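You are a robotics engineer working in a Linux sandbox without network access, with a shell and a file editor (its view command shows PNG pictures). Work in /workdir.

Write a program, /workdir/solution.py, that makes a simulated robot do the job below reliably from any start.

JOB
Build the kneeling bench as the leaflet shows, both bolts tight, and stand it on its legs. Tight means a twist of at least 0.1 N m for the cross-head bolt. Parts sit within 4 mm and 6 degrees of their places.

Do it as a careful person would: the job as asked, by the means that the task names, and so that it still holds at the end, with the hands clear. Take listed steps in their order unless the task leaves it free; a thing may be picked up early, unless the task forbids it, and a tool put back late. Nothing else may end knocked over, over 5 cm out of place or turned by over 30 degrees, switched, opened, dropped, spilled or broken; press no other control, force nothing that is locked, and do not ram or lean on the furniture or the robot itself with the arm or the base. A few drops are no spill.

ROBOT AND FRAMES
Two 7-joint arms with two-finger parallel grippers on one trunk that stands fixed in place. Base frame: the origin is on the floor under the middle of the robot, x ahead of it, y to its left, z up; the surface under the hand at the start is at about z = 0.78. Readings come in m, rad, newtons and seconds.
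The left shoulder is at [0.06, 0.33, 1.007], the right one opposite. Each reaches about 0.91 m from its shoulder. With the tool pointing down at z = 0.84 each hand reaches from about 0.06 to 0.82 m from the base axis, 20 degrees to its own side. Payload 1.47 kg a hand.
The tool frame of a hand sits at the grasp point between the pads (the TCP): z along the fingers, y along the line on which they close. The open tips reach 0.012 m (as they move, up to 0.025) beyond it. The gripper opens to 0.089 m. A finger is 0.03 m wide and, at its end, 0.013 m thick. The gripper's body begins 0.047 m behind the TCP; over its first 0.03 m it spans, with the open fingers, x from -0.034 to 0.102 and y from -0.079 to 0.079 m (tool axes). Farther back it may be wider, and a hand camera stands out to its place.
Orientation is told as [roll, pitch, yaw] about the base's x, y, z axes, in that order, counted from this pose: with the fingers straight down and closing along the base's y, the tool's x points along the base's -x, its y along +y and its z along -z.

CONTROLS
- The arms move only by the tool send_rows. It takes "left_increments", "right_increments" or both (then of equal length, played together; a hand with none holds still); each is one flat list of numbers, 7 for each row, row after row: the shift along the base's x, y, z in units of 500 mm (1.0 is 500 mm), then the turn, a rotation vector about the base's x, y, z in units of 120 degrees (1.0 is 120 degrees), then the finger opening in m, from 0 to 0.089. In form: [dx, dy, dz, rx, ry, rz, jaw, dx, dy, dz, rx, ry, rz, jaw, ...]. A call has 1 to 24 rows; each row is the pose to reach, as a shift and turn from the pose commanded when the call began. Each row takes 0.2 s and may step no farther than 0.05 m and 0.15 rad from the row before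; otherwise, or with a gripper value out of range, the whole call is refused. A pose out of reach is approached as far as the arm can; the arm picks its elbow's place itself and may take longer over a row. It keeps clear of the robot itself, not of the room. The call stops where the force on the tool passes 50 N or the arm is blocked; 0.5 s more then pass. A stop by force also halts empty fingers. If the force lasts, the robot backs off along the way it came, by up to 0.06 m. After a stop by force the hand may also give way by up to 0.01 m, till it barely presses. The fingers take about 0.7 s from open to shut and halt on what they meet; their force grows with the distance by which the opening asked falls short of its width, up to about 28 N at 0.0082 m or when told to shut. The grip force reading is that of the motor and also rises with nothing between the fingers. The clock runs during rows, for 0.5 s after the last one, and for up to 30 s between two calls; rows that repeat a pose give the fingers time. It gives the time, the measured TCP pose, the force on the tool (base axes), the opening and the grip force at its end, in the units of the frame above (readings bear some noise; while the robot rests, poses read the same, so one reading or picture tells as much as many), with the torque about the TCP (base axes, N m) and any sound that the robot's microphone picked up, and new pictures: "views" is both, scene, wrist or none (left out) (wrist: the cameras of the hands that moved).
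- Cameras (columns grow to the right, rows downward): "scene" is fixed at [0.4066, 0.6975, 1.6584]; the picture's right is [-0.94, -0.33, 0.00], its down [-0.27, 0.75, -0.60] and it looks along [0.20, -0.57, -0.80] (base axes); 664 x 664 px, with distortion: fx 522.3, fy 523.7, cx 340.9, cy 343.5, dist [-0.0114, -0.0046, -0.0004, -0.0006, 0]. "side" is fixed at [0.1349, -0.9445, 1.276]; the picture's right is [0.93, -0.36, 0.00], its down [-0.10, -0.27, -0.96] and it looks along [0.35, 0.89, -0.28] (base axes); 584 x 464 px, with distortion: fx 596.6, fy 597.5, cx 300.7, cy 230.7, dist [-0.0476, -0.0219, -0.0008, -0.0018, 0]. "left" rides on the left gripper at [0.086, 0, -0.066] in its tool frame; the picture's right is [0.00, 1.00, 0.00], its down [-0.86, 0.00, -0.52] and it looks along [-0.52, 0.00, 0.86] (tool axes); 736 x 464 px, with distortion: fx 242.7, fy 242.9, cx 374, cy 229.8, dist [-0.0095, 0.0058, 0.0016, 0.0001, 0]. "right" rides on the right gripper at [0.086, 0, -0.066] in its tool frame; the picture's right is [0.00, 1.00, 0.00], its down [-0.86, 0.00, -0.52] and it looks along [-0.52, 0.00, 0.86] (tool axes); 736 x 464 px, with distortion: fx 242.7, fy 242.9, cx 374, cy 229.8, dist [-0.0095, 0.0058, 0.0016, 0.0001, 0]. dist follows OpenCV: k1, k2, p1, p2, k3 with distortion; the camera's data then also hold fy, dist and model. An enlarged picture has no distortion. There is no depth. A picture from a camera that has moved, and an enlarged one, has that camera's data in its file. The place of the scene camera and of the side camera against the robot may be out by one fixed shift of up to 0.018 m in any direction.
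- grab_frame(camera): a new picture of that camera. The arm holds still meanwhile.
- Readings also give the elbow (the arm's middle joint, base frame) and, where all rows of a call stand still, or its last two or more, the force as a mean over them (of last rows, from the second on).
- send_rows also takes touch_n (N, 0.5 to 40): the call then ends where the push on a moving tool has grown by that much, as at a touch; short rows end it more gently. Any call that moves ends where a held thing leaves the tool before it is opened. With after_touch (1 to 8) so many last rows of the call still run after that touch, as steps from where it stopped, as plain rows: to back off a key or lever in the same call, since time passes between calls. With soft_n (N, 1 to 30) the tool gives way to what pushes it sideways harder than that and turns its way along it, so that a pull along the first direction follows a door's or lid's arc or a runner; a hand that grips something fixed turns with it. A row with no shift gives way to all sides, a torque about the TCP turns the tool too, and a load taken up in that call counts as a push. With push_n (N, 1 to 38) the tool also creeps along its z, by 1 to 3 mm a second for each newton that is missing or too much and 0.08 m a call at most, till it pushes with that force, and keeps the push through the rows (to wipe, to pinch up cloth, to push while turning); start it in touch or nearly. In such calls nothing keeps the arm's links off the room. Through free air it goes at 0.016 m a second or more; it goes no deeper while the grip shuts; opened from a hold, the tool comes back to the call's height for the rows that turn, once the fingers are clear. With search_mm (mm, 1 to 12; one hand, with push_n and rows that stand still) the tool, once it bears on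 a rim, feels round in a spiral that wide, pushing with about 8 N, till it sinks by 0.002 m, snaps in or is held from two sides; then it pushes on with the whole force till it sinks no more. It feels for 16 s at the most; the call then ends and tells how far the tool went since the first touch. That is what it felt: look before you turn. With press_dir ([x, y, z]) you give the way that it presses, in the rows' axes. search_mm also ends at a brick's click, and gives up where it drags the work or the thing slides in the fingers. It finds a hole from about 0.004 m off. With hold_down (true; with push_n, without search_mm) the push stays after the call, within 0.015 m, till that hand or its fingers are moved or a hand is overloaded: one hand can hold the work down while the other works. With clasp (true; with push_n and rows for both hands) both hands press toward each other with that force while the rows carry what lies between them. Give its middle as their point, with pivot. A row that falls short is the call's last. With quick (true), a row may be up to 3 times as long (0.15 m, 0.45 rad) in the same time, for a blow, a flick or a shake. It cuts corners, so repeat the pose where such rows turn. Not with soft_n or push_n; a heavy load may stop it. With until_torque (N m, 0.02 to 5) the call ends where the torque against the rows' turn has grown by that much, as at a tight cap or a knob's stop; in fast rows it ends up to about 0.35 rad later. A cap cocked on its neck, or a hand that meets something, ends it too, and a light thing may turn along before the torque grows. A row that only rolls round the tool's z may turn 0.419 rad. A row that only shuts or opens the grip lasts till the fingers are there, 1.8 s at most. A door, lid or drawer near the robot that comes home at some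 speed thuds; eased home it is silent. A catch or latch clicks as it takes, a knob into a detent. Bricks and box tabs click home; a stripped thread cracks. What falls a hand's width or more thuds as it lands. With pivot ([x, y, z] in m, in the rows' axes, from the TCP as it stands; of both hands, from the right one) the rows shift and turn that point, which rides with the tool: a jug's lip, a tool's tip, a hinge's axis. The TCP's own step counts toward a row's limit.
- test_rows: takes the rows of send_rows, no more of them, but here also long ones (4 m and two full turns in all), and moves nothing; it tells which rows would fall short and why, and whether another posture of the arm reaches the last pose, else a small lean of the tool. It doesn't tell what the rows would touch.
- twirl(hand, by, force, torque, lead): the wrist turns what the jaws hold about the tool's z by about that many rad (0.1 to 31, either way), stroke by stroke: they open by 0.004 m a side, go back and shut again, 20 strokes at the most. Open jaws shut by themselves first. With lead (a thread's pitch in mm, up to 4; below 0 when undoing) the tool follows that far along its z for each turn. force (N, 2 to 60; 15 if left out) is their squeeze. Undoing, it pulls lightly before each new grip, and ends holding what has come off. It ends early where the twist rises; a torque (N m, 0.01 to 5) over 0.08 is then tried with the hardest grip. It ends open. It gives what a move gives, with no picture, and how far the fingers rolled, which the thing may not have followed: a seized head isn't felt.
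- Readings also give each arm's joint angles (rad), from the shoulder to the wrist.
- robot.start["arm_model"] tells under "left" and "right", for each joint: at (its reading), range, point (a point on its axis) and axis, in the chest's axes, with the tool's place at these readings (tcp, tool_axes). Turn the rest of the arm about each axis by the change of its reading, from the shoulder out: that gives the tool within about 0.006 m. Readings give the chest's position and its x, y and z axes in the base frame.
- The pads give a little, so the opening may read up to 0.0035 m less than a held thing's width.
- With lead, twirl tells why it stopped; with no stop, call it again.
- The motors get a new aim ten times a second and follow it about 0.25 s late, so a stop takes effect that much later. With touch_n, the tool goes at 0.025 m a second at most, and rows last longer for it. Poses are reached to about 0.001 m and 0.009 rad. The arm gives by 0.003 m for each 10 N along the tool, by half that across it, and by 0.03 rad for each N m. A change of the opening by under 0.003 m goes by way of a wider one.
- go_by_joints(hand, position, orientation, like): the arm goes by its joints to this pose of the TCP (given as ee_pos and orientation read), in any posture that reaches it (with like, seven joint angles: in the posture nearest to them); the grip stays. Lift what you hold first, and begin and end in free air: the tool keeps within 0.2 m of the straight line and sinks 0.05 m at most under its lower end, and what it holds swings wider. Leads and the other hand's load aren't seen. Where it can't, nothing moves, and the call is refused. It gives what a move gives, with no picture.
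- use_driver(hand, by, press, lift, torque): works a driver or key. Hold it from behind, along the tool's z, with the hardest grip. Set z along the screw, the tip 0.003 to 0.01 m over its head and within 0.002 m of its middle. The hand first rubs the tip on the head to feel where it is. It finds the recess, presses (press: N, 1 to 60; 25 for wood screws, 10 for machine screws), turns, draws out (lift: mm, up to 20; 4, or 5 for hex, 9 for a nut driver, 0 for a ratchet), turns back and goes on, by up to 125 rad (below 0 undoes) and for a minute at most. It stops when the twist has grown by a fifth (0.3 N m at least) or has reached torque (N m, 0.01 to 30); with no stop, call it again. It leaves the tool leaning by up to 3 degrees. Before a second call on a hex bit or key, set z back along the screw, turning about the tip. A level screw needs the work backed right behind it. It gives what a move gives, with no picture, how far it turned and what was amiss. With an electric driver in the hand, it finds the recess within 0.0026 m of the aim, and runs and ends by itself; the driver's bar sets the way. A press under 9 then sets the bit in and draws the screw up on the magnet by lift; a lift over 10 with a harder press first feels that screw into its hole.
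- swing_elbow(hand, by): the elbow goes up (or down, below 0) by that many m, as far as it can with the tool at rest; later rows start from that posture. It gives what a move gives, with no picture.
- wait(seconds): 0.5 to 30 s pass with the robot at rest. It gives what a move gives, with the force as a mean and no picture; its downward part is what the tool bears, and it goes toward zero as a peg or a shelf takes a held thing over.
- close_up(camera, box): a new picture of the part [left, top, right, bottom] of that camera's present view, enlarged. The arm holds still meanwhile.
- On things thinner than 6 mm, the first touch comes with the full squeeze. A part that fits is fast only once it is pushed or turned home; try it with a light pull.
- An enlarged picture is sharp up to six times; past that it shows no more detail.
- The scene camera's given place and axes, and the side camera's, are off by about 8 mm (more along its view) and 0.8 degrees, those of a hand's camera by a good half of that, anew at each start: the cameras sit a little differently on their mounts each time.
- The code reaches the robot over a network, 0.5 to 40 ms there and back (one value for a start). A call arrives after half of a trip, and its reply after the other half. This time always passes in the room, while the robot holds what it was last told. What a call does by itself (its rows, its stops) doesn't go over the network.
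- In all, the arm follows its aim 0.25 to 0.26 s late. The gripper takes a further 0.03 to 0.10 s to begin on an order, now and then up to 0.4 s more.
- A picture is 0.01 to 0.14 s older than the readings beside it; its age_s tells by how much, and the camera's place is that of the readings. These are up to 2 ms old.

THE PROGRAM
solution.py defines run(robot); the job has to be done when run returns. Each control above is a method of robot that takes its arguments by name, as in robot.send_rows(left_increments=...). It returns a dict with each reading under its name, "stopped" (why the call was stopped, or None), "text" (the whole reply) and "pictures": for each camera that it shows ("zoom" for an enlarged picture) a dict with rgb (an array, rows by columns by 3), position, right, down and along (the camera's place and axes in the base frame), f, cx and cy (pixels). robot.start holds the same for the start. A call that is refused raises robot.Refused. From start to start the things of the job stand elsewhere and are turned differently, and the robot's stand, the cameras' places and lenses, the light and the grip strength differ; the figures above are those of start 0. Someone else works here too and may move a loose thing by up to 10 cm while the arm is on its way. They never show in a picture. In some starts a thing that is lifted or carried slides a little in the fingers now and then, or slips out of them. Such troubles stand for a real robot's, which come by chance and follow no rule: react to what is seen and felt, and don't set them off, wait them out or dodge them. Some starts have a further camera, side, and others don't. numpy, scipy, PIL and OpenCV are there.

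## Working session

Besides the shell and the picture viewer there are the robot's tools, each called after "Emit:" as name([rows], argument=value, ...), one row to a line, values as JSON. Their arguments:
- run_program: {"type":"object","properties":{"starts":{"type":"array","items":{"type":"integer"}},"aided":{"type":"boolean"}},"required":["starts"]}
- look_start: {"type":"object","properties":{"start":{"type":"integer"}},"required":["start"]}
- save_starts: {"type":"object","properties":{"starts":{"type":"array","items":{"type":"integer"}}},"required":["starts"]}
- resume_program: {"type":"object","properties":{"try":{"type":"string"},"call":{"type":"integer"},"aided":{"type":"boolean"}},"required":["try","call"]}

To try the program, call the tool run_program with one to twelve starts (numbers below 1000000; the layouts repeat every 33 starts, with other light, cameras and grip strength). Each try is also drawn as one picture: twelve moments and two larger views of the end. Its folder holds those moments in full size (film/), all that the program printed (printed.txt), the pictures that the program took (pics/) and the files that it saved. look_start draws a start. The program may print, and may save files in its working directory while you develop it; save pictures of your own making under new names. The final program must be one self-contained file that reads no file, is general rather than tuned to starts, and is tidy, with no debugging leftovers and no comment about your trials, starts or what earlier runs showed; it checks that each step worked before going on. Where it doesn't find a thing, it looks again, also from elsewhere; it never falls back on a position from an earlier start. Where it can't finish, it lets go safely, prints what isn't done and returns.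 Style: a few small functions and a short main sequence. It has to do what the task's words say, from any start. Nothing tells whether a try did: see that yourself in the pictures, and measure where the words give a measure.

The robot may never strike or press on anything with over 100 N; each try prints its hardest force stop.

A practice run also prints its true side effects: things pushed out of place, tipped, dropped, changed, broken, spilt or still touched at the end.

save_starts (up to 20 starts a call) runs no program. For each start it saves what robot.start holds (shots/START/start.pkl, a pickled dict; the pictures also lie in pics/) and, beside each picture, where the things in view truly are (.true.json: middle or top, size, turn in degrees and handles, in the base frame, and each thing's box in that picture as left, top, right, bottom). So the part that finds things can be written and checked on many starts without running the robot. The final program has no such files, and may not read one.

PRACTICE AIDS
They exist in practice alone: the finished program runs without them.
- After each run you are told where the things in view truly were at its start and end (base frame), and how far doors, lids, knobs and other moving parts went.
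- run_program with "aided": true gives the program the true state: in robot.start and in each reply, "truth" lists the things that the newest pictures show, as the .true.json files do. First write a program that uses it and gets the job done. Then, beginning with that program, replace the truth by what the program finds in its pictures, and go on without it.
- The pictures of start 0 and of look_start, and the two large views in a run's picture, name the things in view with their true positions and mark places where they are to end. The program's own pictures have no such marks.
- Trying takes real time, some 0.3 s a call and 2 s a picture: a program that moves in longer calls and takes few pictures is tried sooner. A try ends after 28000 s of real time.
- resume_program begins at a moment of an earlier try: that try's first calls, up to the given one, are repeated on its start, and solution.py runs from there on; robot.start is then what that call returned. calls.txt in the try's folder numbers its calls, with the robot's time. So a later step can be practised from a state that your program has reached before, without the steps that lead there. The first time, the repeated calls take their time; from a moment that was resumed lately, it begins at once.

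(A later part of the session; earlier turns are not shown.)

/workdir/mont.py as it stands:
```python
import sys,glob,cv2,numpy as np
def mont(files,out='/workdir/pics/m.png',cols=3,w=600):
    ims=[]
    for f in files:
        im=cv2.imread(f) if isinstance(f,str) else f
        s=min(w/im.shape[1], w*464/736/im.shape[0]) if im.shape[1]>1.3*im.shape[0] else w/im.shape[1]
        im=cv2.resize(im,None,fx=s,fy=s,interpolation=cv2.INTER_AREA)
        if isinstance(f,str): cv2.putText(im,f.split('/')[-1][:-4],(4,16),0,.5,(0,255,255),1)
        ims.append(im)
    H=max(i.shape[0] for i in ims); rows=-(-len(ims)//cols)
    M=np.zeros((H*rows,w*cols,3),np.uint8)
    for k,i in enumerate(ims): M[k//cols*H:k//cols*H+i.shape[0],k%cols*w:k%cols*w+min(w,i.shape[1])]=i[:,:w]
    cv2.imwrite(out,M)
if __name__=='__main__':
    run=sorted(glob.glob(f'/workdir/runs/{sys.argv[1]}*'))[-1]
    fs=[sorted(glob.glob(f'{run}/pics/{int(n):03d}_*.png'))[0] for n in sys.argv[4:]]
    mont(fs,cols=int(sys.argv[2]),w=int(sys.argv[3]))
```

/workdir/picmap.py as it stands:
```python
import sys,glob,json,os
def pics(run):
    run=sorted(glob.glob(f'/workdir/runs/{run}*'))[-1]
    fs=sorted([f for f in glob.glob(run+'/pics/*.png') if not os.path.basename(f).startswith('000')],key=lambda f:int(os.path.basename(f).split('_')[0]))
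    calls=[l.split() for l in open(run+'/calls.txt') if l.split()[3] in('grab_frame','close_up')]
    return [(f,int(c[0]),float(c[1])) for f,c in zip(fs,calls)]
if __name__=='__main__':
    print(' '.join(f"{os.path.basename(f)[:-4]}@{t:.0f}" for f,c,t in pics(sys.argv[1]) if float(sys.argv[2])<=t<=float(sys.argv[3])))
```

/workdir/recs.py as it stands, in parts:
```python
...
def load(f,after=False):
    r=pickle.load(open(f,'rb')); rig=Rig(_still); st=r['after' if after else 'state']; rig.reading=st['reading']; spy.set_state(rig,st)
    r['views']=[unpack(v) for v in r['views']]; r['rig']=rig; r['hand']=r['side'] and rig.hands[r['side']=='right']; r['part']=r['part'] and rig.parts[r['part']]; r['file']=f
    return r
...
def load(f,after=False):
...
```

View /workdir/runs/054_start21/film.png

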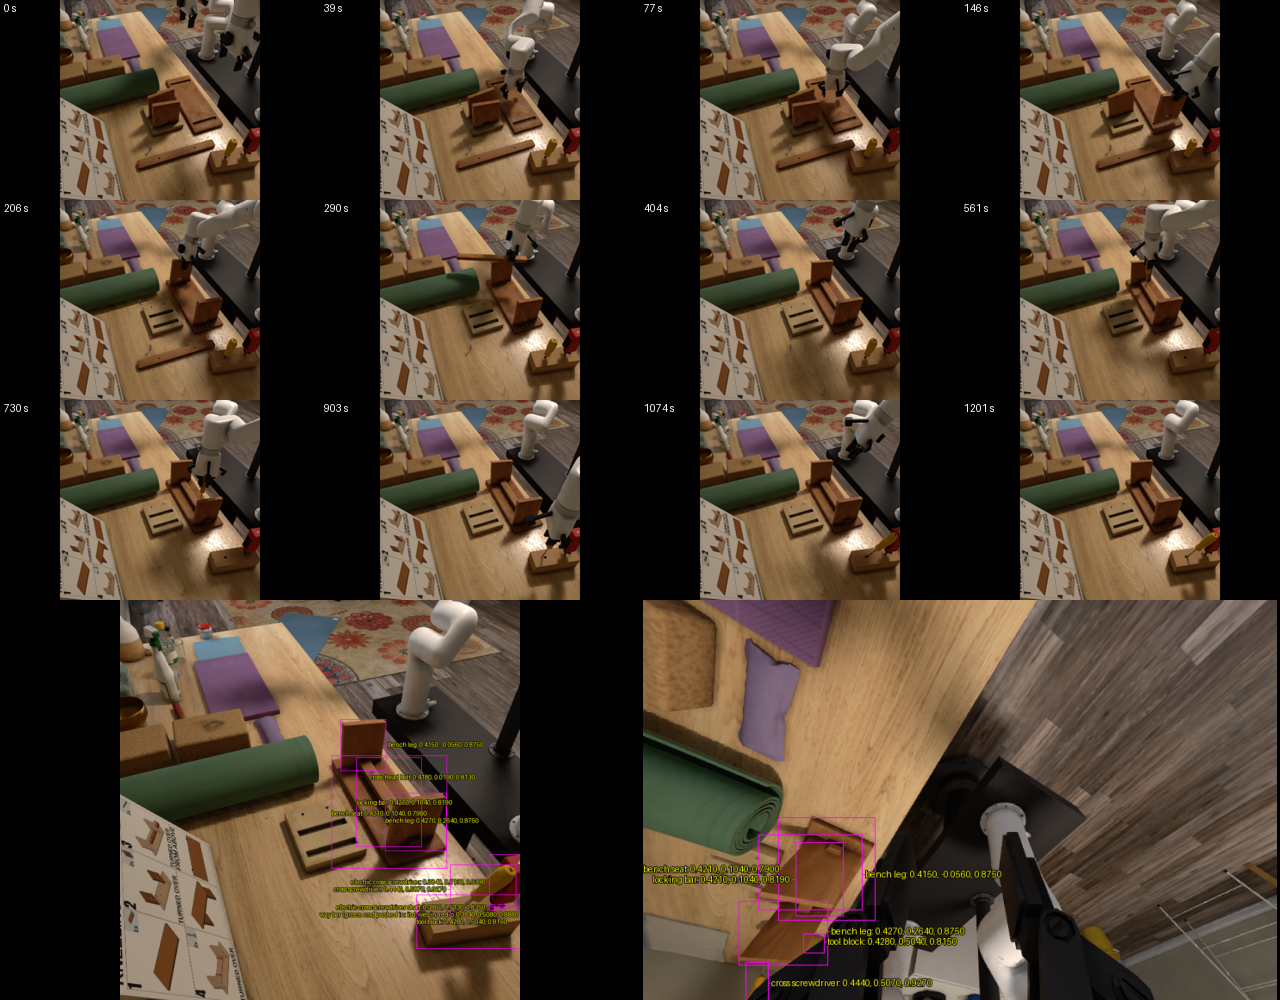

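```bash
cd /workdir && python picmap.py 054_start21 790 1080; awk '$2>790 && $2<1000 {printf "%s:%s:%s ", $1,$2,substr($4,1,4)}' runs/054_start21/calls.txt; echo; ls runs/054_start21/pics | tail -3; cat runs/054_start21/pics/$(ls runs/054_start21/pics | grep json | tail -1)
```

```text
630_zoom@795 631_zoom@795 633_zoom@796 634_zoom@796 636_zoom@797 637_zoom@797 691_left@892 692_zoom@892 696_left@899 697_zoom@899 704_zoom@905 705_zoom@905 707_zoom@907 708_zoom@907 710_zoom@908 711_zoom@908 773_left@976 774_zoom@976 780_left@986 781_zoom@986 784_left@989 785_zoom@989 787_left@993 788_zoom@993 791_left@1001 792_zoom@1001 794_left@1011 795_zoom@1011 798_left@1022 799_zoom@1022 801_left@1024 802_zoom@1024 804_left@1035 805_zoom@1035 807_left@1053 808_zoom@1053 811_left@1074 812_zoom@1074
576:791.9:send 577:792.8:send 578:793.7:send 579:794.6:send 580:794.6:clos 581:794.7:clos 582:796.4:send 583:796.4:clos 584:796.4:clos 585:797.3:send 586:797.3:clos 587:797.3:clos 588:798.4:send 589:799.1:send 590:799.8:send 591:802.3:send 592:805.4:send 593:806.3:send 594:809.6:send 595:810.3:send 596:811.0:send 597:813.5:send 598:816.7:send 599:817.4:send 600:820.7:send 601:821.4:send 602:823.9:send 603:827.0:send 604:827.8:send 605:831.2:send 606:831.9:send 607:832.6:send 608:835.1:send 609:838.3:send 610:839.0:send 611:842.3:send 612:843.0:send 613:843.7:send 614:846.2:send 615:849.4:send 616:850.2:send 617:853.5:send 618:854.2:send 619:856.8:send 620:859.9:send 621:860.6:send 622:863.9:send 623:866.4:send 624:869.5:send 625:870.2:send 626:873.6:send 627:876.1:send 628:878.7:send 629:880.0:send 630:881.3:send 631:882.6:send 632:883.9:send 633:885.2:send 634:886.5:send 635:888.1:send 636:889.0:send 637:890.9:send 638:891.8:send 639:891.8:grab 640:891.8:clos 641:894.5:send 642:896.8:send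 643:898.9:send 644:898.9:grab 645:898.9:clos 646:900.2:send 647:902.7:send 648:903.6:send 649:904.3:send 650:905.2:send 651:905.2:clos 652:905.2:clos 653:907.0:send 654:907.0:clos 655:907.0:clos 656:907.9:send 657:907.9:clos 658:907.9:clos 659:910.5:send 660:911.2:send 661:911.9:send 662:913.6:send 663:915.7:send 664:916.6:send 665:917.3:send 666:918.0:send 667:919.8:send 668:921.8:send 669:922.7:send 670:923.4:send 671:925.1:send 672:927.2:send 673:928.1:send 674:928.8:send 675:929.5:send 676:931.1:send 677:931.8:send 678:932.5:send 679:933.2:send 680:934.9:send 681:937.1:send 682:938.0:send 683:938.7:send 684:939.4:send 685:941.1:send 686:943.2:send 687:944.1:send 688:944.8:send 689:946.5:send 690:948.7:send 691:949.6:send 692:950.3:send 693:951.0:send 694:952.5:send 695:953.3:send 696:954.0:send 697:954.7:send 698:956.1:send 699:956.8:send 700:957.5:send 701:959.0:send 702:959.7:send 703:960.4:send 704:962.1:send 705:964.1:send 706:965.0:send 707:965.7:send 708:966.4:send 709:967.9:send 710:968.6:send 711:969.4:send 712:970.1:send 713:971.7:send 714:972.4:send 715:973.1:send 716:973.8:send 717:975.3:send 718:976.0:send 719:976.0:grab 720:976.0:clos 721:977.6:send 722:978.5:send 723:981.9:send 724:984.2:send 725:986.5:send 726:986.5:grab 727:986.5:clos 728:987.4:send 729:988.7:send 730:988.7:grab 731:988.7:clos 732:992.9:send 733:992.9:grab 734:992.9:clos 
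855_left.png
856_zoom.json
856_zoom.png
{"position": [0.7131, 0.1208, 1.2501], "right": [-0.3022, -0.9532, 0.0014], "down": [-0.9532, 0.3022, 0.0058], "along": [-0.006, 0.0003, -1.0], "f": 540.7, "cx": 370.3, "cy": 275.5, "age_s": 0.041}
```

```bash
cd /workdir && cat src/c_robot.py src/d_plan.py
```

```text
# ---------------------------------------------------------------- the robot
# Tool axes: z along the fingers, y along their closing, x toward the hand's camera.

DOWNWARD = np.diag([-1.0, 1.0, -1.0])
MOUNT = np.array([0.0864, 0.0, -0.0661])
SHOULDERS = {"left": np.array([0.06, 0.33, 1.007]), "right": np.array([0.06, -0.33, 1.007])}
UPPER_ARM, FOREARM, WRIST_LENGTH, WRIST_OFFSET = 0.298, 0.351, 0.247, 0.076
TRUNK = np.array([box((-0.1, 0.17), (side * 0.22, side * 0.44), (0.7, 1.35)) for side in (-1, 1)])
OPEN, FINGERTIP, FINGER_HALF = 0.089, 0.0245, 0.016
WANTED_STOPS = {"touch_n": "as much as was asked", "until_torque": "torque"}


def tool_down(point, yaw, lean=0.0):
    """Fingers down with the camera toward yaw; lean tips the fingers toward the camera's side."""
    return Pose(point, turn(UP * (yaw + np.pi)) @ DOWNWARD @ turn(Y * lean))


def tool_yaw(pose):
    """The camera's side of the tool, once the tool is swung straight down."""
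    swing = unit(cross(pose.z, -UP)) * np.arccos(np.clip(-pose.z[2], -1, 1))
    return heading(turn(swing) @ pose.x)


def way_up(tool):
    """The direction nearest to straight up in which fingers slide along what lies between them."""
    return unit(UP - tool.y[2] * tool.y)


@functools.lru_cache
def gripper_boxes(jaw):
    boxes = [box(0.036, 0.054, (-0.155, -0.0505)), box((-0.062, -0.035), 0.019, (-0.125, -0.083)),
             box((0.035, 0.113), 0.02, (-0.135, -0.066)), box(0.046, 0.046, (-0.3, -0.155))]
    for thick, along in ((0.013, (-0.015, FINGERTIP)), (0.026, (-0.035, -0.015)), (0.038, (-0.09, -0.033))):
        boxes += [box(FINGER_HALF, (side * jaw / 2, side * (jaw / 2 + thick)), along) for side in (-1, 1)]
    return np.array(boxes)


class View:
    """A picture and its camera."""

    def __init__(self, picture, shift=np.zeros(3), fix=np.zeros(6), in_front=np.zeros((0, 4, 3))):
        self.rgb, self.in_front = picture["rgb"], in_front
        axes = np.array([picture["right"], picture["down"], picture["along"]]).T
        self.mounted = Pose(picture["position"] - shift, Rotation.from_matrix(axes).as_matrix())
        self.f = np.array([picture["f"], picture.get("fy", picture["f"])])
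        self.centre = np.array([picture["cx"], picture["cy"]])
        self.dist = picture.get("dist", np.zeros(5))
        self.size = np.array(self.rgb.shape[1::-1])
        self.adjust(fix)

    def adjust(self, fix):
        self.camera = self.mounted @ Pose(fix[:3], turn(fix[3:]))

    def pixels(self, points):
        local = (np.asarray(points) - self.camera.p) @ self.camera.R
        n = np.clip(local[..., :2] / np.maximum(local[..., 2:], 1e-6), -2.5, 2.5)
        k1, k2, p1, p2, k3 = self.dist
        a, b = n[..., 0], n[..., 1]
        r2 = np.minimum(a * a + b * b, 4.0)
        skew = np.stack([2 * p1 * a * b + p2 * (r2 + 2 * a * a), p1 * (r2 + 2 * b * b) + 2 * p2 * a * b], -1)
        return (n * (1 + r2 * (k1 + r2 * (k2 + r2 * k3)))[..., None] + skew) * self.f + self.centre

    def colours(self):
        return np.log(cv2.GaussianBlur(self.rgb.astype(np.float32), (0, 0), 0.7) + 6)

    def table_tone(self, tone):
        """A tone's value on the table, which is the least red of the woods in the picture."""
        colours = self.colours[::4, ::4].reshape(-1, 3)
        steps = -np.diff(colours)
        wood = colours[np.all((steps > 0.15) & (steps < 0.9), axis=1)] if steps.max() > 0.15 else colours
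        return np.median(wood[wood @ CHERRY <= np.median(wood @ CHERRY)] @ tone)

    def shows(self, points, blockers):
        """Which points lie in the picture, hidden neither by the gripper nor by other boxes."""
        boxes, pixels = np.concatenate([self.in_front, blockers]), self.pixels(points)
        axes = boxes[:, 1:] / np.square(boxes[:, 1:]).sum(2, keepdims=True)
        start = np.einsum("bij,bj->bi", axes, self.camera.p - boxes[:, 0])
        step = np.tensordot(points - self.camera.p, axes, (-1, 2)) + 1e-12
        enter, leave = ((-np.sign(step) - start) / step).max(-1), ((np.sign(step) - start) / step).min(-1)
        hidden = ((enter < leave) & (enter < 0.995) & (enter > 0.02)).any(-1)
        return ~hidden & np.all((pixels >= 3) & (pixels < self.size - 4), axis=-1)

    def sample(self, image, points, outside=np.nan):
        """The image's values at a two-dimensional array of points in the room."""
        grid = self.pixels(points).astype(np.float32)
        return cv2.remap(image, grid[..., 0], grid[..., 1], cv2.INTER_LINEAR,
                         borderMode=cv2.BORDER_CONSTANT, borderValue=(outside,) * 3)


class Hand:
    """One arm with its gripper and camera."""

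    def __init__(self, rig, side):
        self.rig, self.side, self.shoulder = rig, side, SHOULDERS[side]
        self.sign = 1 if side == "left" else -1
        self.jaw = self.wide = min(self.opening, OPEN)
        self.fix, self.shifts, self.tried = np.zeros(6), [], []
        self.lens = View(rig.reading["pictures"][side])
        self.mount = Pose(MOUNT, self.pose.R.T @ self.lens.camera.R)

    def read(self, name):
        return np.array(self.rig.reading[f"{self.side}_{name}"])

    opening = property(lambda self: float(self.read("opening")))
    other = property(lambda self: next(hand for hand in self.rig.hands if hand is not self))
    held = property(lambda self: next((part for part in self.rig.parts if part.carrier is self), None))

    @property
    def pose(self):
        return Pose(self.read("ee_pos"), Rotation.from_euler("xyz", self.read("orientation")).as_matrix() @ DOWNWARD)

    @property
    def rest(self):
        """A pose beside the work, and no farther out than need be."""
        out = np.clip(0.6 + self.sign * self.rig.front.p[1], 0.42, 0.55)
        return tool_down([0.3, self.sign * out, 1.15], self.sign * 1.0)

    def wrist(self, pose):
        """The wrist joint's place, counted from the shoulder."""
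        arm = pose.p - WRIST_LENGTH * pose.z - self.shoulder
        return arm - WRIST_OFFSET * unit(arm - (arm @ pose.z) * pose.z)

    def roll(self, pose):
        """About the last joint's angle at a pose: 0 with the camera on the far side."""
        return wrap(tool_yaw(pose) - heading(self.wrist(pose)))

    def spare_reach(self, pose):
        """How far the wrist is from the nearer of its outer and inner limits."""
        distance = length(self.wrist(pose))
        return min(UPPER_ARM + FOREARM - distance, distance - 0.14)

    def drawn_in(self, pose, spare=0.02):
        """The pose, brought level toward the shoulder until it is in reach."""
        while length(self.wrist(pose)) > UPPER_ARM + FOREARM - spare and length(self.wrist(pose)[:2]) > 0.1:
            pose = pose + -0.005 * unit(at_height(self.wrist(pose), 0))
        return pose

    def boxes(self, pose, jaw):
        """The room that the gripper and the forearm take up, with the elbow only half raised."""
        wrist = self.wrist(pose)
        along = (UPPER_ARM ** 2 - FOREARM ** 2 + wrist @ wrist) / (2 * length(wrist))
        elbow = along * unit(wrist) + UP * 0.5 * np.sqrt(max(UPPER_ARM ** 2 - along ** 2, 0))
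        half, side = (wrist - elbow) / 2, unit(cross(wrist - elbow, UP + 1e-6))
        forearm = [self.shoulder + elbow + half, half, 0.045 * side, 0.045 * cross(unit(half), side)]
        return np.concatenate([placed(gripper_boxes(jaw), pose), [forearm]])

    def obstacles(self, without):
        """All things but those that go with this hand or a part, and the other arm if a load keeps it in place."""
        arm = [self.other.boxes(self.other.pose, self.other.opening)] if self.other.held not in (None, without) else []
        return np.concatenate([self.rig.boxes(without), *arm])

    def spin_to(self, goal):
        """The turn about the vertical to a goal that stays within the last joint's range."""
        joint = self.sign * self.read("joint angles")[6]
        roll = joint + wrap(self.roll(self.pose) - joint)
        return self.roll(goal) - roll + wrap(heading(self.wrist(goal)) - heading(self.wrist(self.pose)))

    def rows(self, poses):
        now = self.pose
        return {f"{self.side}_increments": [
            float(value) for pose in poses for value in
            (*(pose.p - now.p) / 0.5, *turn_vector(pose.R @ now.R.T) / np.radians(120), self.jaw)]}

    def follow(self, poses, **options):
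        """Play the poses; true if a touch or twist that was asked for ended them. Any other stop is trouble."""
        while poses:
            lead_in = glide(self.pose, poses[0], 0.245)[:-1]
            poses = lead_in + poses
            count = min(24, len(poses))
            reply = self.rig.call("send_rows", **self.rows(poses[:count]), **options)
            stopped = reply["stopped"]
            if stopped and any(option in options and words in stopped for option, words in WANTED_STOPS.items()):
                return True
            if "out of reach" in reply["text"]:
                count = max((k + 1 for k in range(len(lead_in), count) if self.pose.near(poses[k], 0.008)), default=0)
            if stopped or not count:
                raise Trouble(f"the {self.side} arm stopped: {stopped or 'out of reach'}")
            poses = poses[count:]
        return False

    def move(self, goal, speed=0.1, pivot=None, **options):
        return self.follow(glide(self.pose, goal, speed, pivot=pivot), **options)

    def shift(self, offset, speed=0.1, **options):
        return self.move(self.pose + offset, speed, **options)

    def settle(self, goal, point=None):
        """Go to a nearby pose, then shift until the tool, or a point that goes with it, is where it should be."""
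        arm = np.zeros(3) if point is None else goal.inv @ point
        if not self.pose.near(goal, 0.0012):
            self.move(goal, 0.06)
        error = goal @ arm - self.pose @ arm
        if np.abs(error).max() > 0.0006:
            self.shift(0.9 * error)

    def raise_elbow(self):
        line, elbow = unit(self.wrist(self.pose)), self.read("elbow") - self.shoulder
        aside = elbow - (elbow @ line) * line
        highest = length(aside) * length(line[:2])
        if aside[2] < 0.85 * highest - 0.01:
            self.rig.call("swing_elbow", hand=self.side, by=float(0.97 * highest - aside[2]))

    def grip(self, jaw):
        self.jaw = jaw
        self.follow([self.pose])

    def look(self, points=None, margin=0.0):
        """A picture from this hand, enlarged round the points if there are any."""
        if points is None:
            picture = self.rig.robot.grab_frame(camera=self.side)["pictures"][self.side]
        else:
            self.lens.camera, size = self.pose @ self.mount, self.lens.size
            pixels = self.lens.pixels(np.atleast_2d(points))
            pad = margin * self.lens.f[0] / length(np.atleast_2d(points) - self.lens.camera.p)[:, None]
            low, high = (pixels - pad).min(0), (pixels + pad).max(0)
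            half = np.clip(((high - low) / size).max(), 1 / 6, 0.98) * size / 2
            middle = np.clip((low + high) / 2, half, size - half)
            corners = [int(value) for value in (*(middle - half), *(middle + half))]
            picture = self.rig.robot.close_up(camera=self.side, box=corners)["pictures"]["zoom"]
        self.shifts.append(picture["position"] - self.pose @ MOUNT)
        return View(picture, np.median(self.shifts[-15:], axis=0), self.fix, self.boxes(self.pose, self.opening))


class Rig:
    """The robot with its latest readings, and the things that it knows of."""

    def __init__(self, robot):
        self.robot, self.reading = robot, robot.start
        self.hands = [Hand(self, side) for side in SHOULDERS]
        self.parts = [Part(TABLE_TOP, flat(UP * TABLE))]
        self.front, self.driver_home, self.tight = flat([0.42, 0, SEAT_TOP], np.pi / 2), None, []

    seat = property(lambda self: self.one(SEAT))

    def call(self, name, **arguments):
        self.reading = getattr(self.robot, name)(**arguments)
        return self.reading

    def all(self, kind):
        return [part for part in self.parts if part.kind is kind]

    def one(self, kind):
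        return self.all(kind)[0]

    def fitted(self, kind):
        return [part for part in self.all(kind) if part.fitted]

    def boxes(self, without=None):
        """The boxes of all things but those that go with a hand or part."""
        return np.concatenate([part.boxes for part in self.parts if not (without and part.goes_with(without))])

    def riders(self, carrier):
        """The boxes of all that goes with a hand or part, in its own frame."""
        boxes = [part.boxes for part in self.parts if part.goes_with(carrier)]
        return placed(np.concatenate(boxes or [np.zeros((0, 4, 3))]), carrier.pose.inv)


# ---------------------------------------------------------------- choosing grips and ways

TRAVEL, CARRY = 1.05, TABLE + 0.04
Grip = namedtuple("Grip", "pose cost width jaw")
Plan = namedtuple("Plan", "cost hand grip ways")


def pinch(point, yaw, lean, width, jaw, aside=0.0, frame=Pose()):
    """A grip whose lowest fingertip corner is level with a point that lies aside in the pads."""
    tool = tool_down((0, 0, 0), yaw, lean)
    rise = FINGER_HALF * abs(np.sin(lean)) + aside * np.sin(lean)
    return Grip(frame @ (tool + (point + UP * rise - tool @ [aside, 0, FINGERTIP])), 8 * lean ** 2, width, jaw)


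def strain(hand, poses, jaw, obstacles):
    """How awkward some poses are for a hand; infinite if one is out of reach or touches something."""
    reach = np.array([hand.spare_reach(pose) for pose in poses])
    roll = np.abs([hand.roll(pose) for pose in poses])
    if reach.min() < 0.005 or roll.max() > 2.7:
        return np.inf
    free = gaps(np.concatenate([hand.boxes(pose, jaw) for pose in poses]), obstacles)
    if free.min() < 0.0015:
        return np.inf
    return (0.02 / reach.min()) ** 2 + (roll.max() / 2.3) ** 4 + np.sum((0.008 / free) ** 2)


def best_ways(hand, part, grip, stations, budget=np.inf):
    """One way (a list of the part's poses) from each station, such that a grip suits them all; after their cost."""
    others, chains = hand.obstacles(part), [(0.0, [], None)]
    for station in stations:
        longer = []
        for way in station:
            poses = [pose @ grip.pose for pose in way]
            own = 0 if poses[0].near(hand.pose, 1e-6) else strain(hand, poses, grip.jaw, others)
            yaw = hand.roll(poses[0]) + heading(hand.wrist(poses[0]))
            longer.append(min(((cost + own + (0.1 * (yaw - last) ** 2 if ways else 0), ways + [way], yaw)
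                               for cost, ways, last in chains), key=first))
        chains = [chain for chain in longer if chain[0] < budget]
        if not chains:
            return np.inf, None
    return min(chains, key=first)[:2]


def choose(rig, part, grips, rise, *stations, source=None):
    """The hand and grip that serve best to take a part and then at all stations, each of which offers several ways."""
    hands, starts = rig.hands, upright_ways(part, source or part.pose, rise)
    if part.carrier and not source:
        starts = starts[:1]
        if not part.fitted:
            hands, starts = [part.carrier], [[part.pose]]
            grips = [Grip(part.local.inv, 0, part.carrier.opening, part.carrier.wide)]
    best = Plan(np.inf, None, None, None)
    for grip, hand in itertools.product(sorted(grips, key=lambda grip: grip.cost), hands):
        if grip.cost < best.cost:
            extra, ways = best_ways(hand, part, grip, (starts, *stations), best.cost - grip.cost)
            if ways:
                best = Plan(grip.cost + extra, hand, grip, ways)
    return best


def upright_ways(part, pose, rise):
    return [[alike, alike + UP * rise / 2, alike + UP * rise] for alike in part.alike(pose)]


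def crowding(rig, part, pose):
    """How close a part would come to other things in a pose; infinite if it would touch them."""
    free = gaps(placed(part.kind.boxes, pose), rig.boxes(part))
    return np.sum((0.01 / free) ** 2) if free.min() > 0.005 else np.inf


def detours():
    """Ways round things, cheapest first: extra height, a midpoint's shift, the turn's share on reaching and leaving it."""
    sides = [np.zeros(3)] + [far * flat(yaw=k * np.pi / 4).x for far in (0.08, 0.16, 0.26, 0.36) for k in range(8)]
    shares = {(0.5, 0.5): 0, (0, 0): 0.03, (1, 1): 0.03, (0, 1): 0.08}
    options = itertools.product((0, 0.015, 0.035, 0.06, 0.1, 0.14, 0.175, 0.23), sides, shares)
    return sorted(options, key=lambda option: 2.5 * option[0] + length(option[1]) + shares[option[2]])


def route(hand, goal):
    """Poses that take a hand to a goal, in reach and clear of all things, with its load over the table."""
    rig, start = hand.rig, hand.pose
    load, obstacles = rig.riders(hand), hand.obstacles(hand)

    def room(pose):
        carried = placed(load, pose)
        free = gaps(np.concatenate([hand.boxes(pose, hand.jaw), carried]), obstacles)
        if not len(load):
            return free
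        return np.r_[free, gaps(carried, TRUNK), 0.07 - (rig.front.inv @ carried[0, 0])[1]]

    if len(load):
        hanging = placed(load, start)
        floor = CARRY + start.p[2] - (hanging[:, 0, 2] - np.abs(hanging[:, 1:, 2]).sum(1)).min()
    else:
        floor = TRAVEL if length((goal.p - start.p)[:2]) > 0.12 else max(start.p[2], goal.p[2])
    at_ends = np.minimum(room(start), room(goal)) - 0.002
    spin, speed = hand.spin_to(goal), 0.12 if len(load) else 0.22
    swing = turn_vector(goal.R @ (turn(UP * spin) @ start.R).T)
    for margin, (rise, side, shares) in itertools.product((0.018, 0.008), detours()):
        over, onto = (hand.drawn_in(end.at_height(max(end.p[2], floor + rise)), 0.004) for end in (start, goal))
        middle = [hand.drawn_in(Pose((over.p + onto.p) / 2 + side, turn(share * swing) @ turn(UP * share * spin) @ start.R))
                  for share in shares]
        stops, spins = [start, over, *middle, onto, goal], spin * np.diff([0, 0, *shares, 1, 1])
        poses = [pose for a, b, part in zip(stops, stops[1:], spins) if not a.near(b, 1e-4)
                 for pose in glide(a, b, speed, part)]
        mixed = [pose for k in (3, 1, 5, 0, 2, 4) for pose in poses[k::6]]
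        if all(hand.spare_reach(pose) > 0 and np.all(room(pose) >= np.minimum(margin, at_ends)) for pose in mixed):
            return poses
    raise Trouble(f"no free way for the {hand.side} hand")


def fly(hand, goal):
    """Follow a route in stretches with the elbow up, where it is clear of the table and close to the body."""
    poses = route(hand, goal)
    summit = len(poses) - np.argmax([round(pose.p[2], 3) for pose in poses[::-1]] or [0])
    stops = sorted({*np.linspace(0, summit, summit // 11 + 2).astype(int), len(poses)})
    for start, end in zip(stops, stops[1:]):
        hand.raise_elbow()
        hand.follow(poses[start:end])


def park(hand):
    if not hand.held and not hand.pose.near(hand.rest, 0.03):
        fly(hand, hand.rest)


def travel(hand, goal):
    park(hand.other)
    fly(hand, goal)
```

```bash
cd /workdir && python mont.py 054_start21 4 440 691 696 697 704 705 707 708 710 711 773 774 780; for n in 696 705 711 773; do cat runs/054_start21/pics/${n}_*.json; echo; done
```

```text
{"position": [0.5499, 0.461, 1.1075], "right": [-0.4031, -0.9152, 0.0007], "down": [-0.8093, 0.3568, 0.4665], "along": [-0.4272, 0.1875, -0.8845], "f": 242.7, "cx": 374.0, "cy": 229.8, "fy": 242.9, "dist": [-0.0095, 0.0058, 0.0016, 0.0001, 0], "model": "radial", "age_s": 0.04}
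{"position": [0.5552, 0.4994, 1.1007], "right": [-0.4043, -0.9146, 0.0005], "down": [-0.8089, 0.3578, 0.4664], "along": [-0.4267, 0.1881, -0.8846], "f": 1427.9, "cx": 161.3, "cy": 518.5, "age_s": 0.024}
{"position": [0.5387, 0.4639, 1.1023], "right": [-0.4044, -0.9145, -0.0002], "down": [-0.8091, 0.3577, 0.4662], "along": [-0.4264, 0.1887, -0.8846], "f": 1446.1, "cx": 376.9, "cy": 530.9, "age_s": 0.028}
{"position": [0.5538, 0.4615, 1.0774], "right": [-0.4038, -0.9149, -0.0006], "down": [-0.803, 0.3541, 0.4793], "along": [-0.4383, 0.194, -0.8777], "f": 242.7, "cx": 374.0, "cy": 229.8, "fy": 242.9, "dist": [-0.0095, 0.0058, 0.0016, 0.0001, 0], "model": "radial", "age_s": 0.018}
```

View /workdir/pics/m.png

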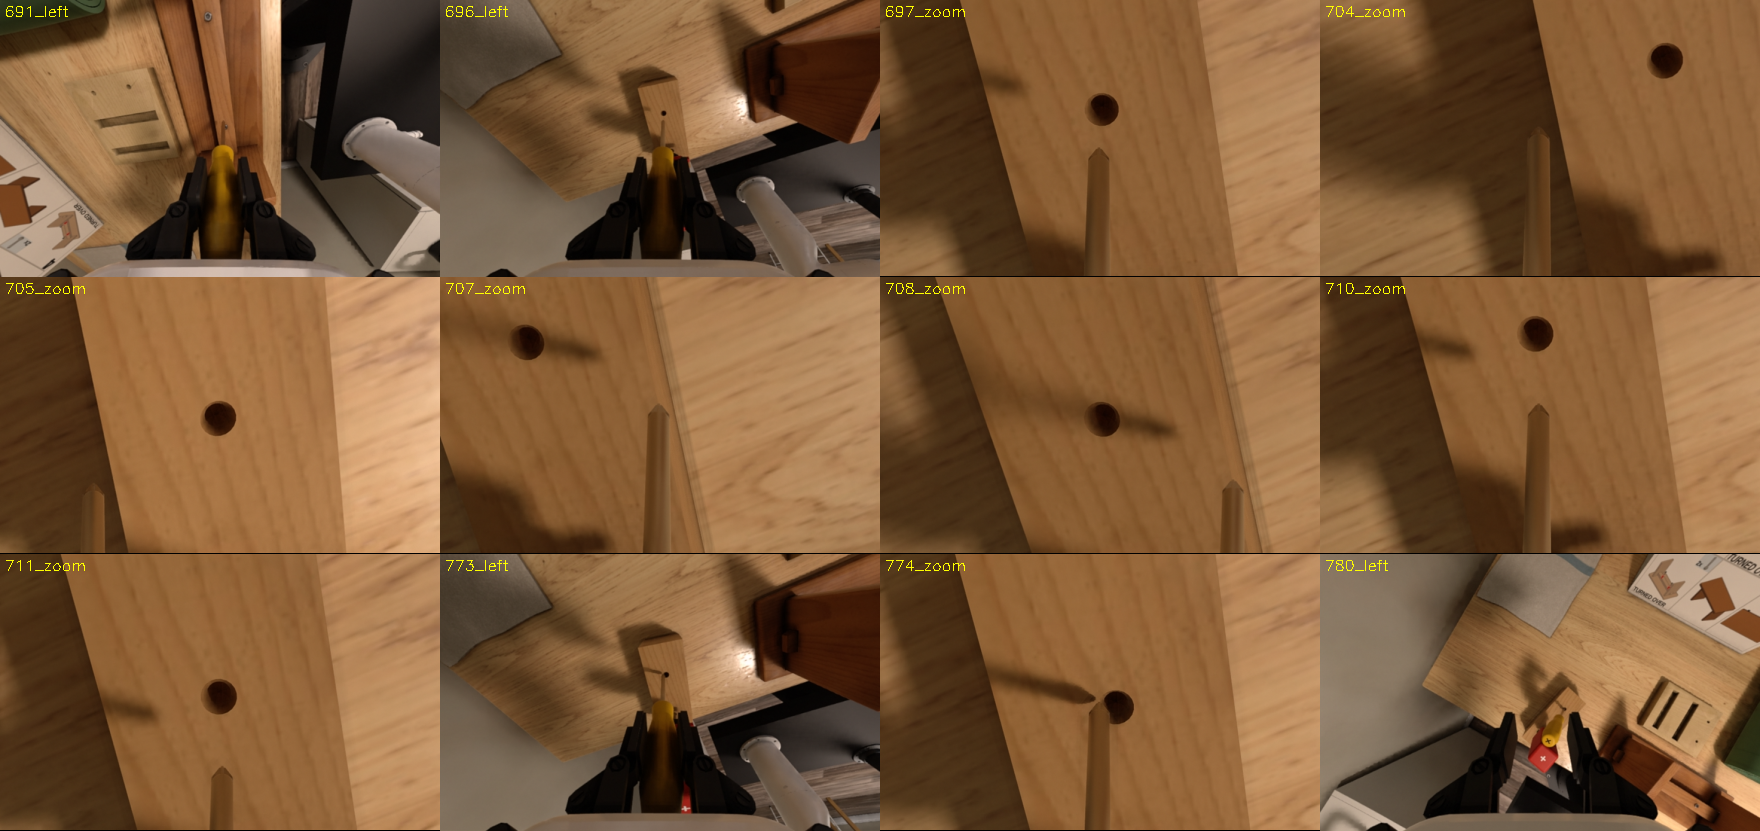

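```bash
cd /workdir && cat > t_x.py <<'E'
import json,sys,numpy as np
from picmap import pics
run,t0,t1=sys.argv[1],float(sys.argv[2]),float(sys.argv[3])
last=None
for f,c,t in pics(run):
    if t0<=t<=t1:
        j=json.load(open(f[:-3]+'json'))
        if last==round(t): continue
        last=round(t)
        a=np.array(j['along']); r=np.array(j['right'])
        print(f.split('/')[-1][:-4],c,t,j['position'],'tilt %.3f roll %.3f yaw %.2f'%(np.arccos(-a[2]),r[2],np.arctan2(-a[1],-a[0])))
E
python t_x.py 054_start21 500 1000; grep -n "insert(" src/g_steps.py; sed -n '/^def drop_in/,/^def set_bolts/p' src/g_steps.py
```

```text
415_left 373 502.5 [0.6949, -0.0455, 0.9582] tilt 0.247 roll -0.001 yaw -1.62
420_left 378 509.1 [0.4786, 0.0176, 0.9868] tilt 0.249 roll 0.001 yaw -0.04
423_zoom 381 510.4 [0.4786, 0.0178, 0.9866] tilt 0.249 roll 0.000 yaw -0.04
432_left 390 521.5 [0.4579, 0.1215, 1.1552] tilt 0.289 roll 0.003 yaw -0.03
438_left 396 526.9 [0.5573, 0.5067, 1.081] tilt 0.543 roll 0.002 yaw 0.11
448_left 405 538.0 [0.5581, 0.5023, 1.0919] tilt 0.542 roll -0.006 yaw 0.09
453_left 410 545.8 [0.478, 0.0781, 1.0872] tilt 0.536 roll -0.003 yaw 0.78
461_zoom 418 552.8 [0.4441, 0.0974, 1.0856] tilt 0.535 roll -0.004 yaw 0.78
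464_zoom 421 554.5 [0.4962, 0.0426, 1.0836] tilt 0.535 roll -0.003 yaw 0.78
467_zoom 424 555.6 [0.4704, 0.0701, 1.0838] tilt 0.536 roll -0.003 yaw 0.78
509_left 463 626.3 [0.5004, 0.0168, 1.0705] tilt 0.526 roll -0.002 yaw -0.02
513_left 467 630.0 [0.4754, 0.0756, 1.0858] tilt 0.519 roll -0.003 yaw 0.78
521_zoom 475 636.7 [0.4381, 0.095, 1.0805] tilt 0.520 roll -0.003 yaw 0.78
524_zoom 478 638.6 [0.4928, 0.0398, 1.0826] tilt 0.519 roll -0.003 yaw 0.78
527_zoom 481 639.5 [0.4673, 0.0688, 1.0804] tilt 0.520 roll -0.003 yaw 0.78
569_left 521 710.3 [0.38, -0.0279, 1.0834] tilt 0.474 roll 0.001 yaw -2.07
574_left 526 718.6 [0.4638, 0.2579, 1.0923] tilt 0.468 roll -0.003 yaw 1.04
582_zoom 534 725.5 [0.4263, 0.2677, 1.0883] tilt 0.467 roll -0.002 yaw 1.04
585_zoom 537 727.4 [0.4921, 0.2303, 1.0895] tilt 0.467 roll -0.002 yaw 1.04
586_zoom 538 727.5 [0.4921, 0.2303, 1.0895] tilt 0.467 roll -0.002 yaw 1.04
617_left 567 779.0 [0.3834, 0.116, 1.0771] tilt 0.473 roll 0.009 yaw -2.08
622_left 572 787.5 [0.4657, 0.2602, 1.0914] tilt 0.475 roll 0.004 yaw 1.05
630_zoom 580 794.6 [0.4276, 0.2699, 1.087] tilt 0.476 roll 0.004 yaw 1.05
633_zoom 583 796.4 [0.4902, 0.2319, 1.0879] tilt 0.475 roll 0.004 yaw 1.05
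636_zoom 586 797.3 [0.4592, 0.2505, 1.0872] tilt 0.475 roll 0.004 yaw 1.05
691_left 639 891.8 [0.407, 0.0772, 1.0825] tilt 0.494 roll -0.001 yaw -1.75
696_left 644 898.9 [0.5499, 0.461, 1.1075] tilt 0.485 roll 0.001 yaw -0.41
704_zoom 651 905.2 [0.5551, 0.4994, 1.1007] tilt 0.485 roll 0.001 yaw -0.42
707_zoom 654 907.0 [0.5251, 0.4273, 1.1011] tilt 0.485 roll -0.000 yaw -0.42
710_zoom 657 907.9 [0.5387, 0.4639, 1.1023] tilt 0.485 roll -0.000 yaw -0.42
773_left 719 976.0 [0.5538, 0.4615, 1.0774] tilt 0.500 roll -0.001 yaw -0.42
780_left 726 986.5 [0.4808, 0.5681, 1.2514] tilt 0.000 roll 0.003 yaw 1.37
784_left 730 988.7 [0.4797, 0.4272, 1.2504] tilt 0.000 roll 0.000 yaw 0.27
787_left 733 992.9 [0.4808, 0.4995, 1.2506] tilt 0.000 roll 0.002 yaw 0.74
76:def insert(hand, goal, way, depth, offsets, force, firm):
186:    insert(hand, tipped, -UP, 0.007, [k * 0.0006 * goal.x for k in (0, 1, -1, 0, 2, -2, 3, -3)], 3.5, 5)
246:    insert(hand, entered, entered.x, 0.014, around(0.003 * UP, 0.003 * entered.y, 5), 2.5, 2.5)
360:    insert(hand, goal, -UP, mouth[2] - (goal @ BOLT.lead)[2], offsets, 2.5, 4)
492:    insert(hand, home, -UP, 0.064, around(0.002 * X, 0.002 * Y, 13), 3.5, 5)
def drop_in(hand, place):
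    """Feel the held bolt into a hole of the bar, as far as the fingers stay above the bar, and let it slide down."""
    bolt, seat = hand.held, hand.rig.seat
    mouth = seat.pose @ at_height(place.p, BAR_TOP)
    seen, match = find_hole(hand.look(mouth, 0.03), mouth, 0.003, 0.005)
    goal = seat.pose @ place + (seen - mouth) * (match > 0.8)
    lowest = corners_of(placed(gripper_boxes(hand.wide), goal @ bolt.local.inv))[:, 2].min()
    goal += UP * np.clip(mouth[2] + 0.0015 - lowest, 0, mouth[2] - 0.006 - (goal @ BOLT.lead)[2])
    offsets = around(0.0018 * cross(hand.pose.y, UP), 0.001 * hand.pose.y, 13)
    insert(hand, goal, -UP, mouth[2] - (goal @ BOLT.lead)[2], offsets, 2.5, 4)
    let_go(hand, seat.pose @ place.at_height(BOLT_LOOSE), seat, UP * 0.05)


def set_bolts(rig):
```

```bash
cd /workdir && python picmap.py 054_start23 560 1172; python - <<'E'
import cv2
im=cv2.imread('/workdir/runs/054_start23/film.png'); cv2.imwrite('/workdir/pics/m2.png',im)
E
```

```text
476_left@609 477_zoom@609 482_left@616 483_left@616 484_zoom@616 490_zoom@623 491_zoom@623 493_zoom@625 494_zoom@625 496_zoom@626 497_zoom@626 561_left@749 562_zoom@749 566_left@757 567_left@758 568_zoom@758 575_zoom@764 576_zoom@764 578_zoom@766 579_zoom@766 581_zoom@767 582_zoom@767 596_left@784 597_zoom@784 604_left@798 605_zoom@798 607_left@799 608_zoom@799 613_left@813 614_zoom@813 621_left@821 622_zoom@821 627_left@831 628_zoom@831 634_zoom@837 635_zoom@837 637_zoom@838 638_zoom@838 640_zoom@839 641_zoom@839 706_left@904 707_zoom@904 709_left@905 710_zoom@905 716_zoom@911 717_zoom@911 719_zoom@913 720_zoom@913 722_zoom@914 723_zoom@914 786_left@978 787_zoom@978 789_left@979 790_zoom@979 796_zoom@985 797_zoom@985 799_zoom@987 800_zoom@987 802_zoom@988 803_zoom@988 867_left@1052 868_zoom@1052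 870_left@1053 871_zoom@1053 877_zoom@1059 878_zoom@1059 880_zoom@1061 881_zoom@1061 883_zoom@1062 884_zoom@1062 944_left@1123 945_zoom@1123 950_left@1131 951_zoom@1131 954_left@1135 955_zoom@1135 957_left@1137 958_zoom@1137 961_left@1141 962_zoom@1141 964_left@1143 965_zoom@1143 968_left@1147 969_zoom@1147 971_left@1148 972_zoom@1148 975_left@1152 976_zoom@1152 978_left@1154 979_zoom@1154
```

View /workdir/pics/m2.png

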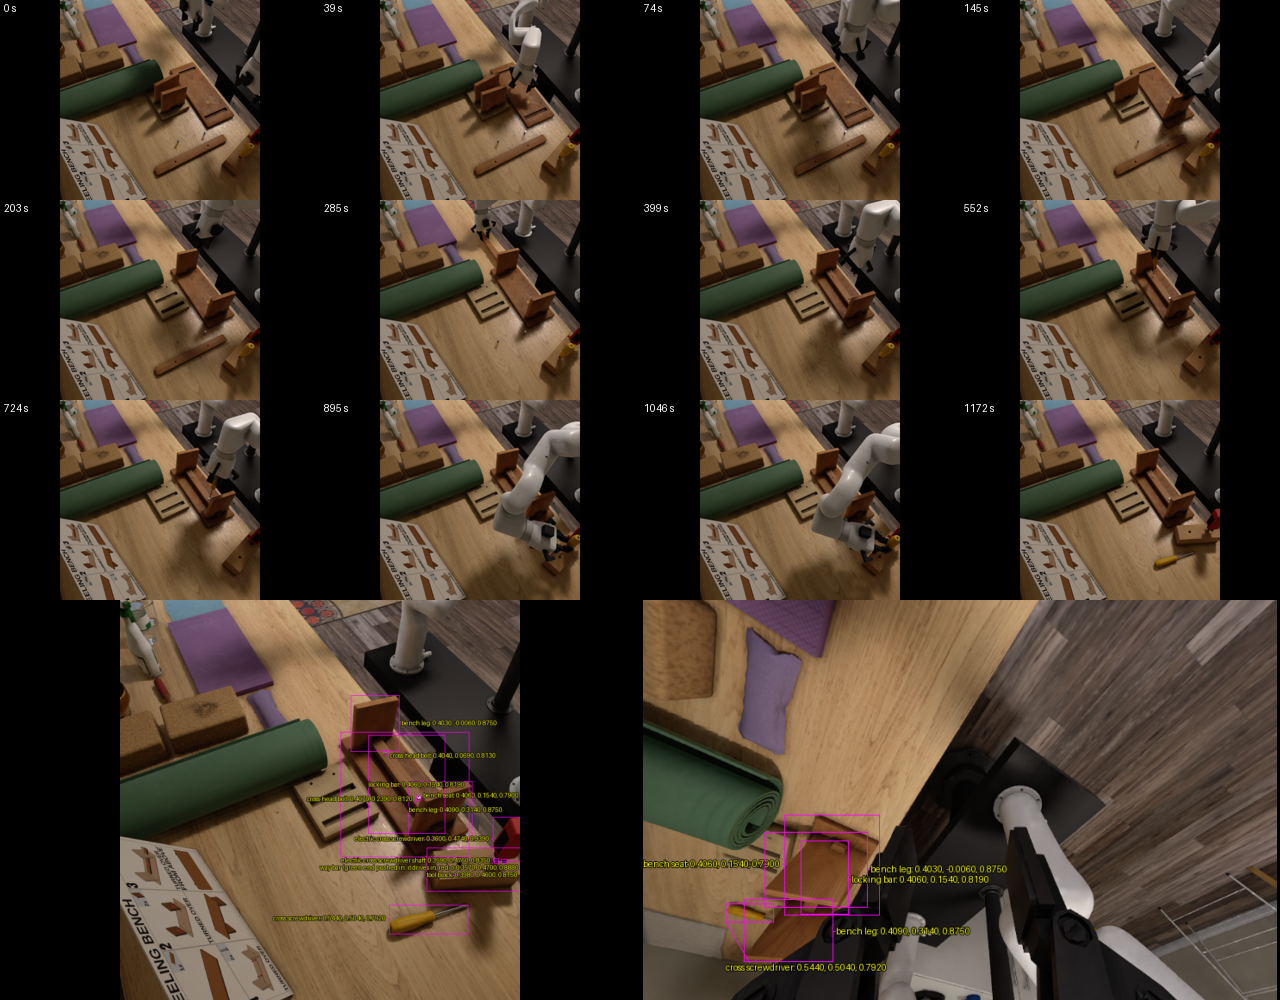

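```bash
cd /workdir && python mont.py 054_start23 4 440 596 604 607 613 621 622 627 628 634 635 640 641 706 707 722 723; python t_x.py 054_start23 760 930; python - <<'E'
import cv2,numpy as np
r='/workdir/runs/054_start21/pics/'
ims=[cv2.imread(r+n+'_left.png')[180:464,300:450] for n in ('448','453','509','569','574','617','691','696','773')]
im=np.hstack([cv2.resize(i,None,fx=1.3,fy=2.2,interpolation=cv2.INTER_CUBIC) for i in ims])
for y in range(0,im.shape[0],44): im[y,::3]=(255,255,0)
cv2.imwrite('/workdir/pics/m2.png',im)
E
```

```text
575_zoom 525 764.3 [0.3912, 0.3191, 1.0795] tilt 0.521 roll 0.003 yaw 1.32
578_zoom 528 766.0 [0.4634, 0.2991, 1.0821] tilt 0.520 roll 0.004 yaw 1.32
581_zoom 531 767.0 [0.4277, 0.3098, 1.0809] tilt 0.521 roll 0.003 yaw 1.32
596_left 546 784.4 [0.4871, 0.2397, 1.0799] tilt 0.522 roll 0.003 yaw 0.33
604_left 554 797.6 [0.5209, 0.4671, 1.2503] tilt 0.000 roll -0.002 yaw -0.02
607_left 557 799.1 [0.5202, 0.3251, 1.2518] tilt 0.000 roll 0.002 yaw 1.98
613_left 562 812.7 [0.5864, 0.3983, 0.9585] tilt 0.278 roll 0.001 yaw -1.54
621_left 570 821.1 [0.5867, 0.3979, 0.9377] tilt 0.286 roll -0.003 yaw -1.56
627_left 576 830.6 [0.5519, 0.4883, 0.9338] tilt 1.813 roll 0.005 yaw -0.68
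634_zoom 583 836.6 [0.5743, 0.5203, 0.9328] tilt 1.812 roll 0.006 yaw -0.68
637_zoom 586 838.4 [0.5257, 0.4628, 0.9334] tilt 1.812 roll 0.005 yaw -0.68
640_zoom 589 839.3 [0.5504, 0.491, 0.9331] tilt 1.812 roll 0.005 yaw -0.68
706_left 653 903.6 [0.5518, 0.4914, 0.9107] tilt 1.810 roll -0.003 yaw -0.68
709_left 656 905.0 [0.5522, 0.4881, 0.9272] tilt 1.831 roll 0.004 yaw -0.69
716_zoom 663 910.9 [0.5753, 0.5195, 0.9273] tilt 1.831 roll 0.002 yaw -0.68
719_zoom 666 912.7 [0.5245, 0.4607, 0.9266] tilt 1.832 roll 0.003 yaw -0.69
722_zoom 669 913.6 [0.5501, 0.4891, 0.9262] tilt 1.832 roll 0.003 yaw -0.68
```

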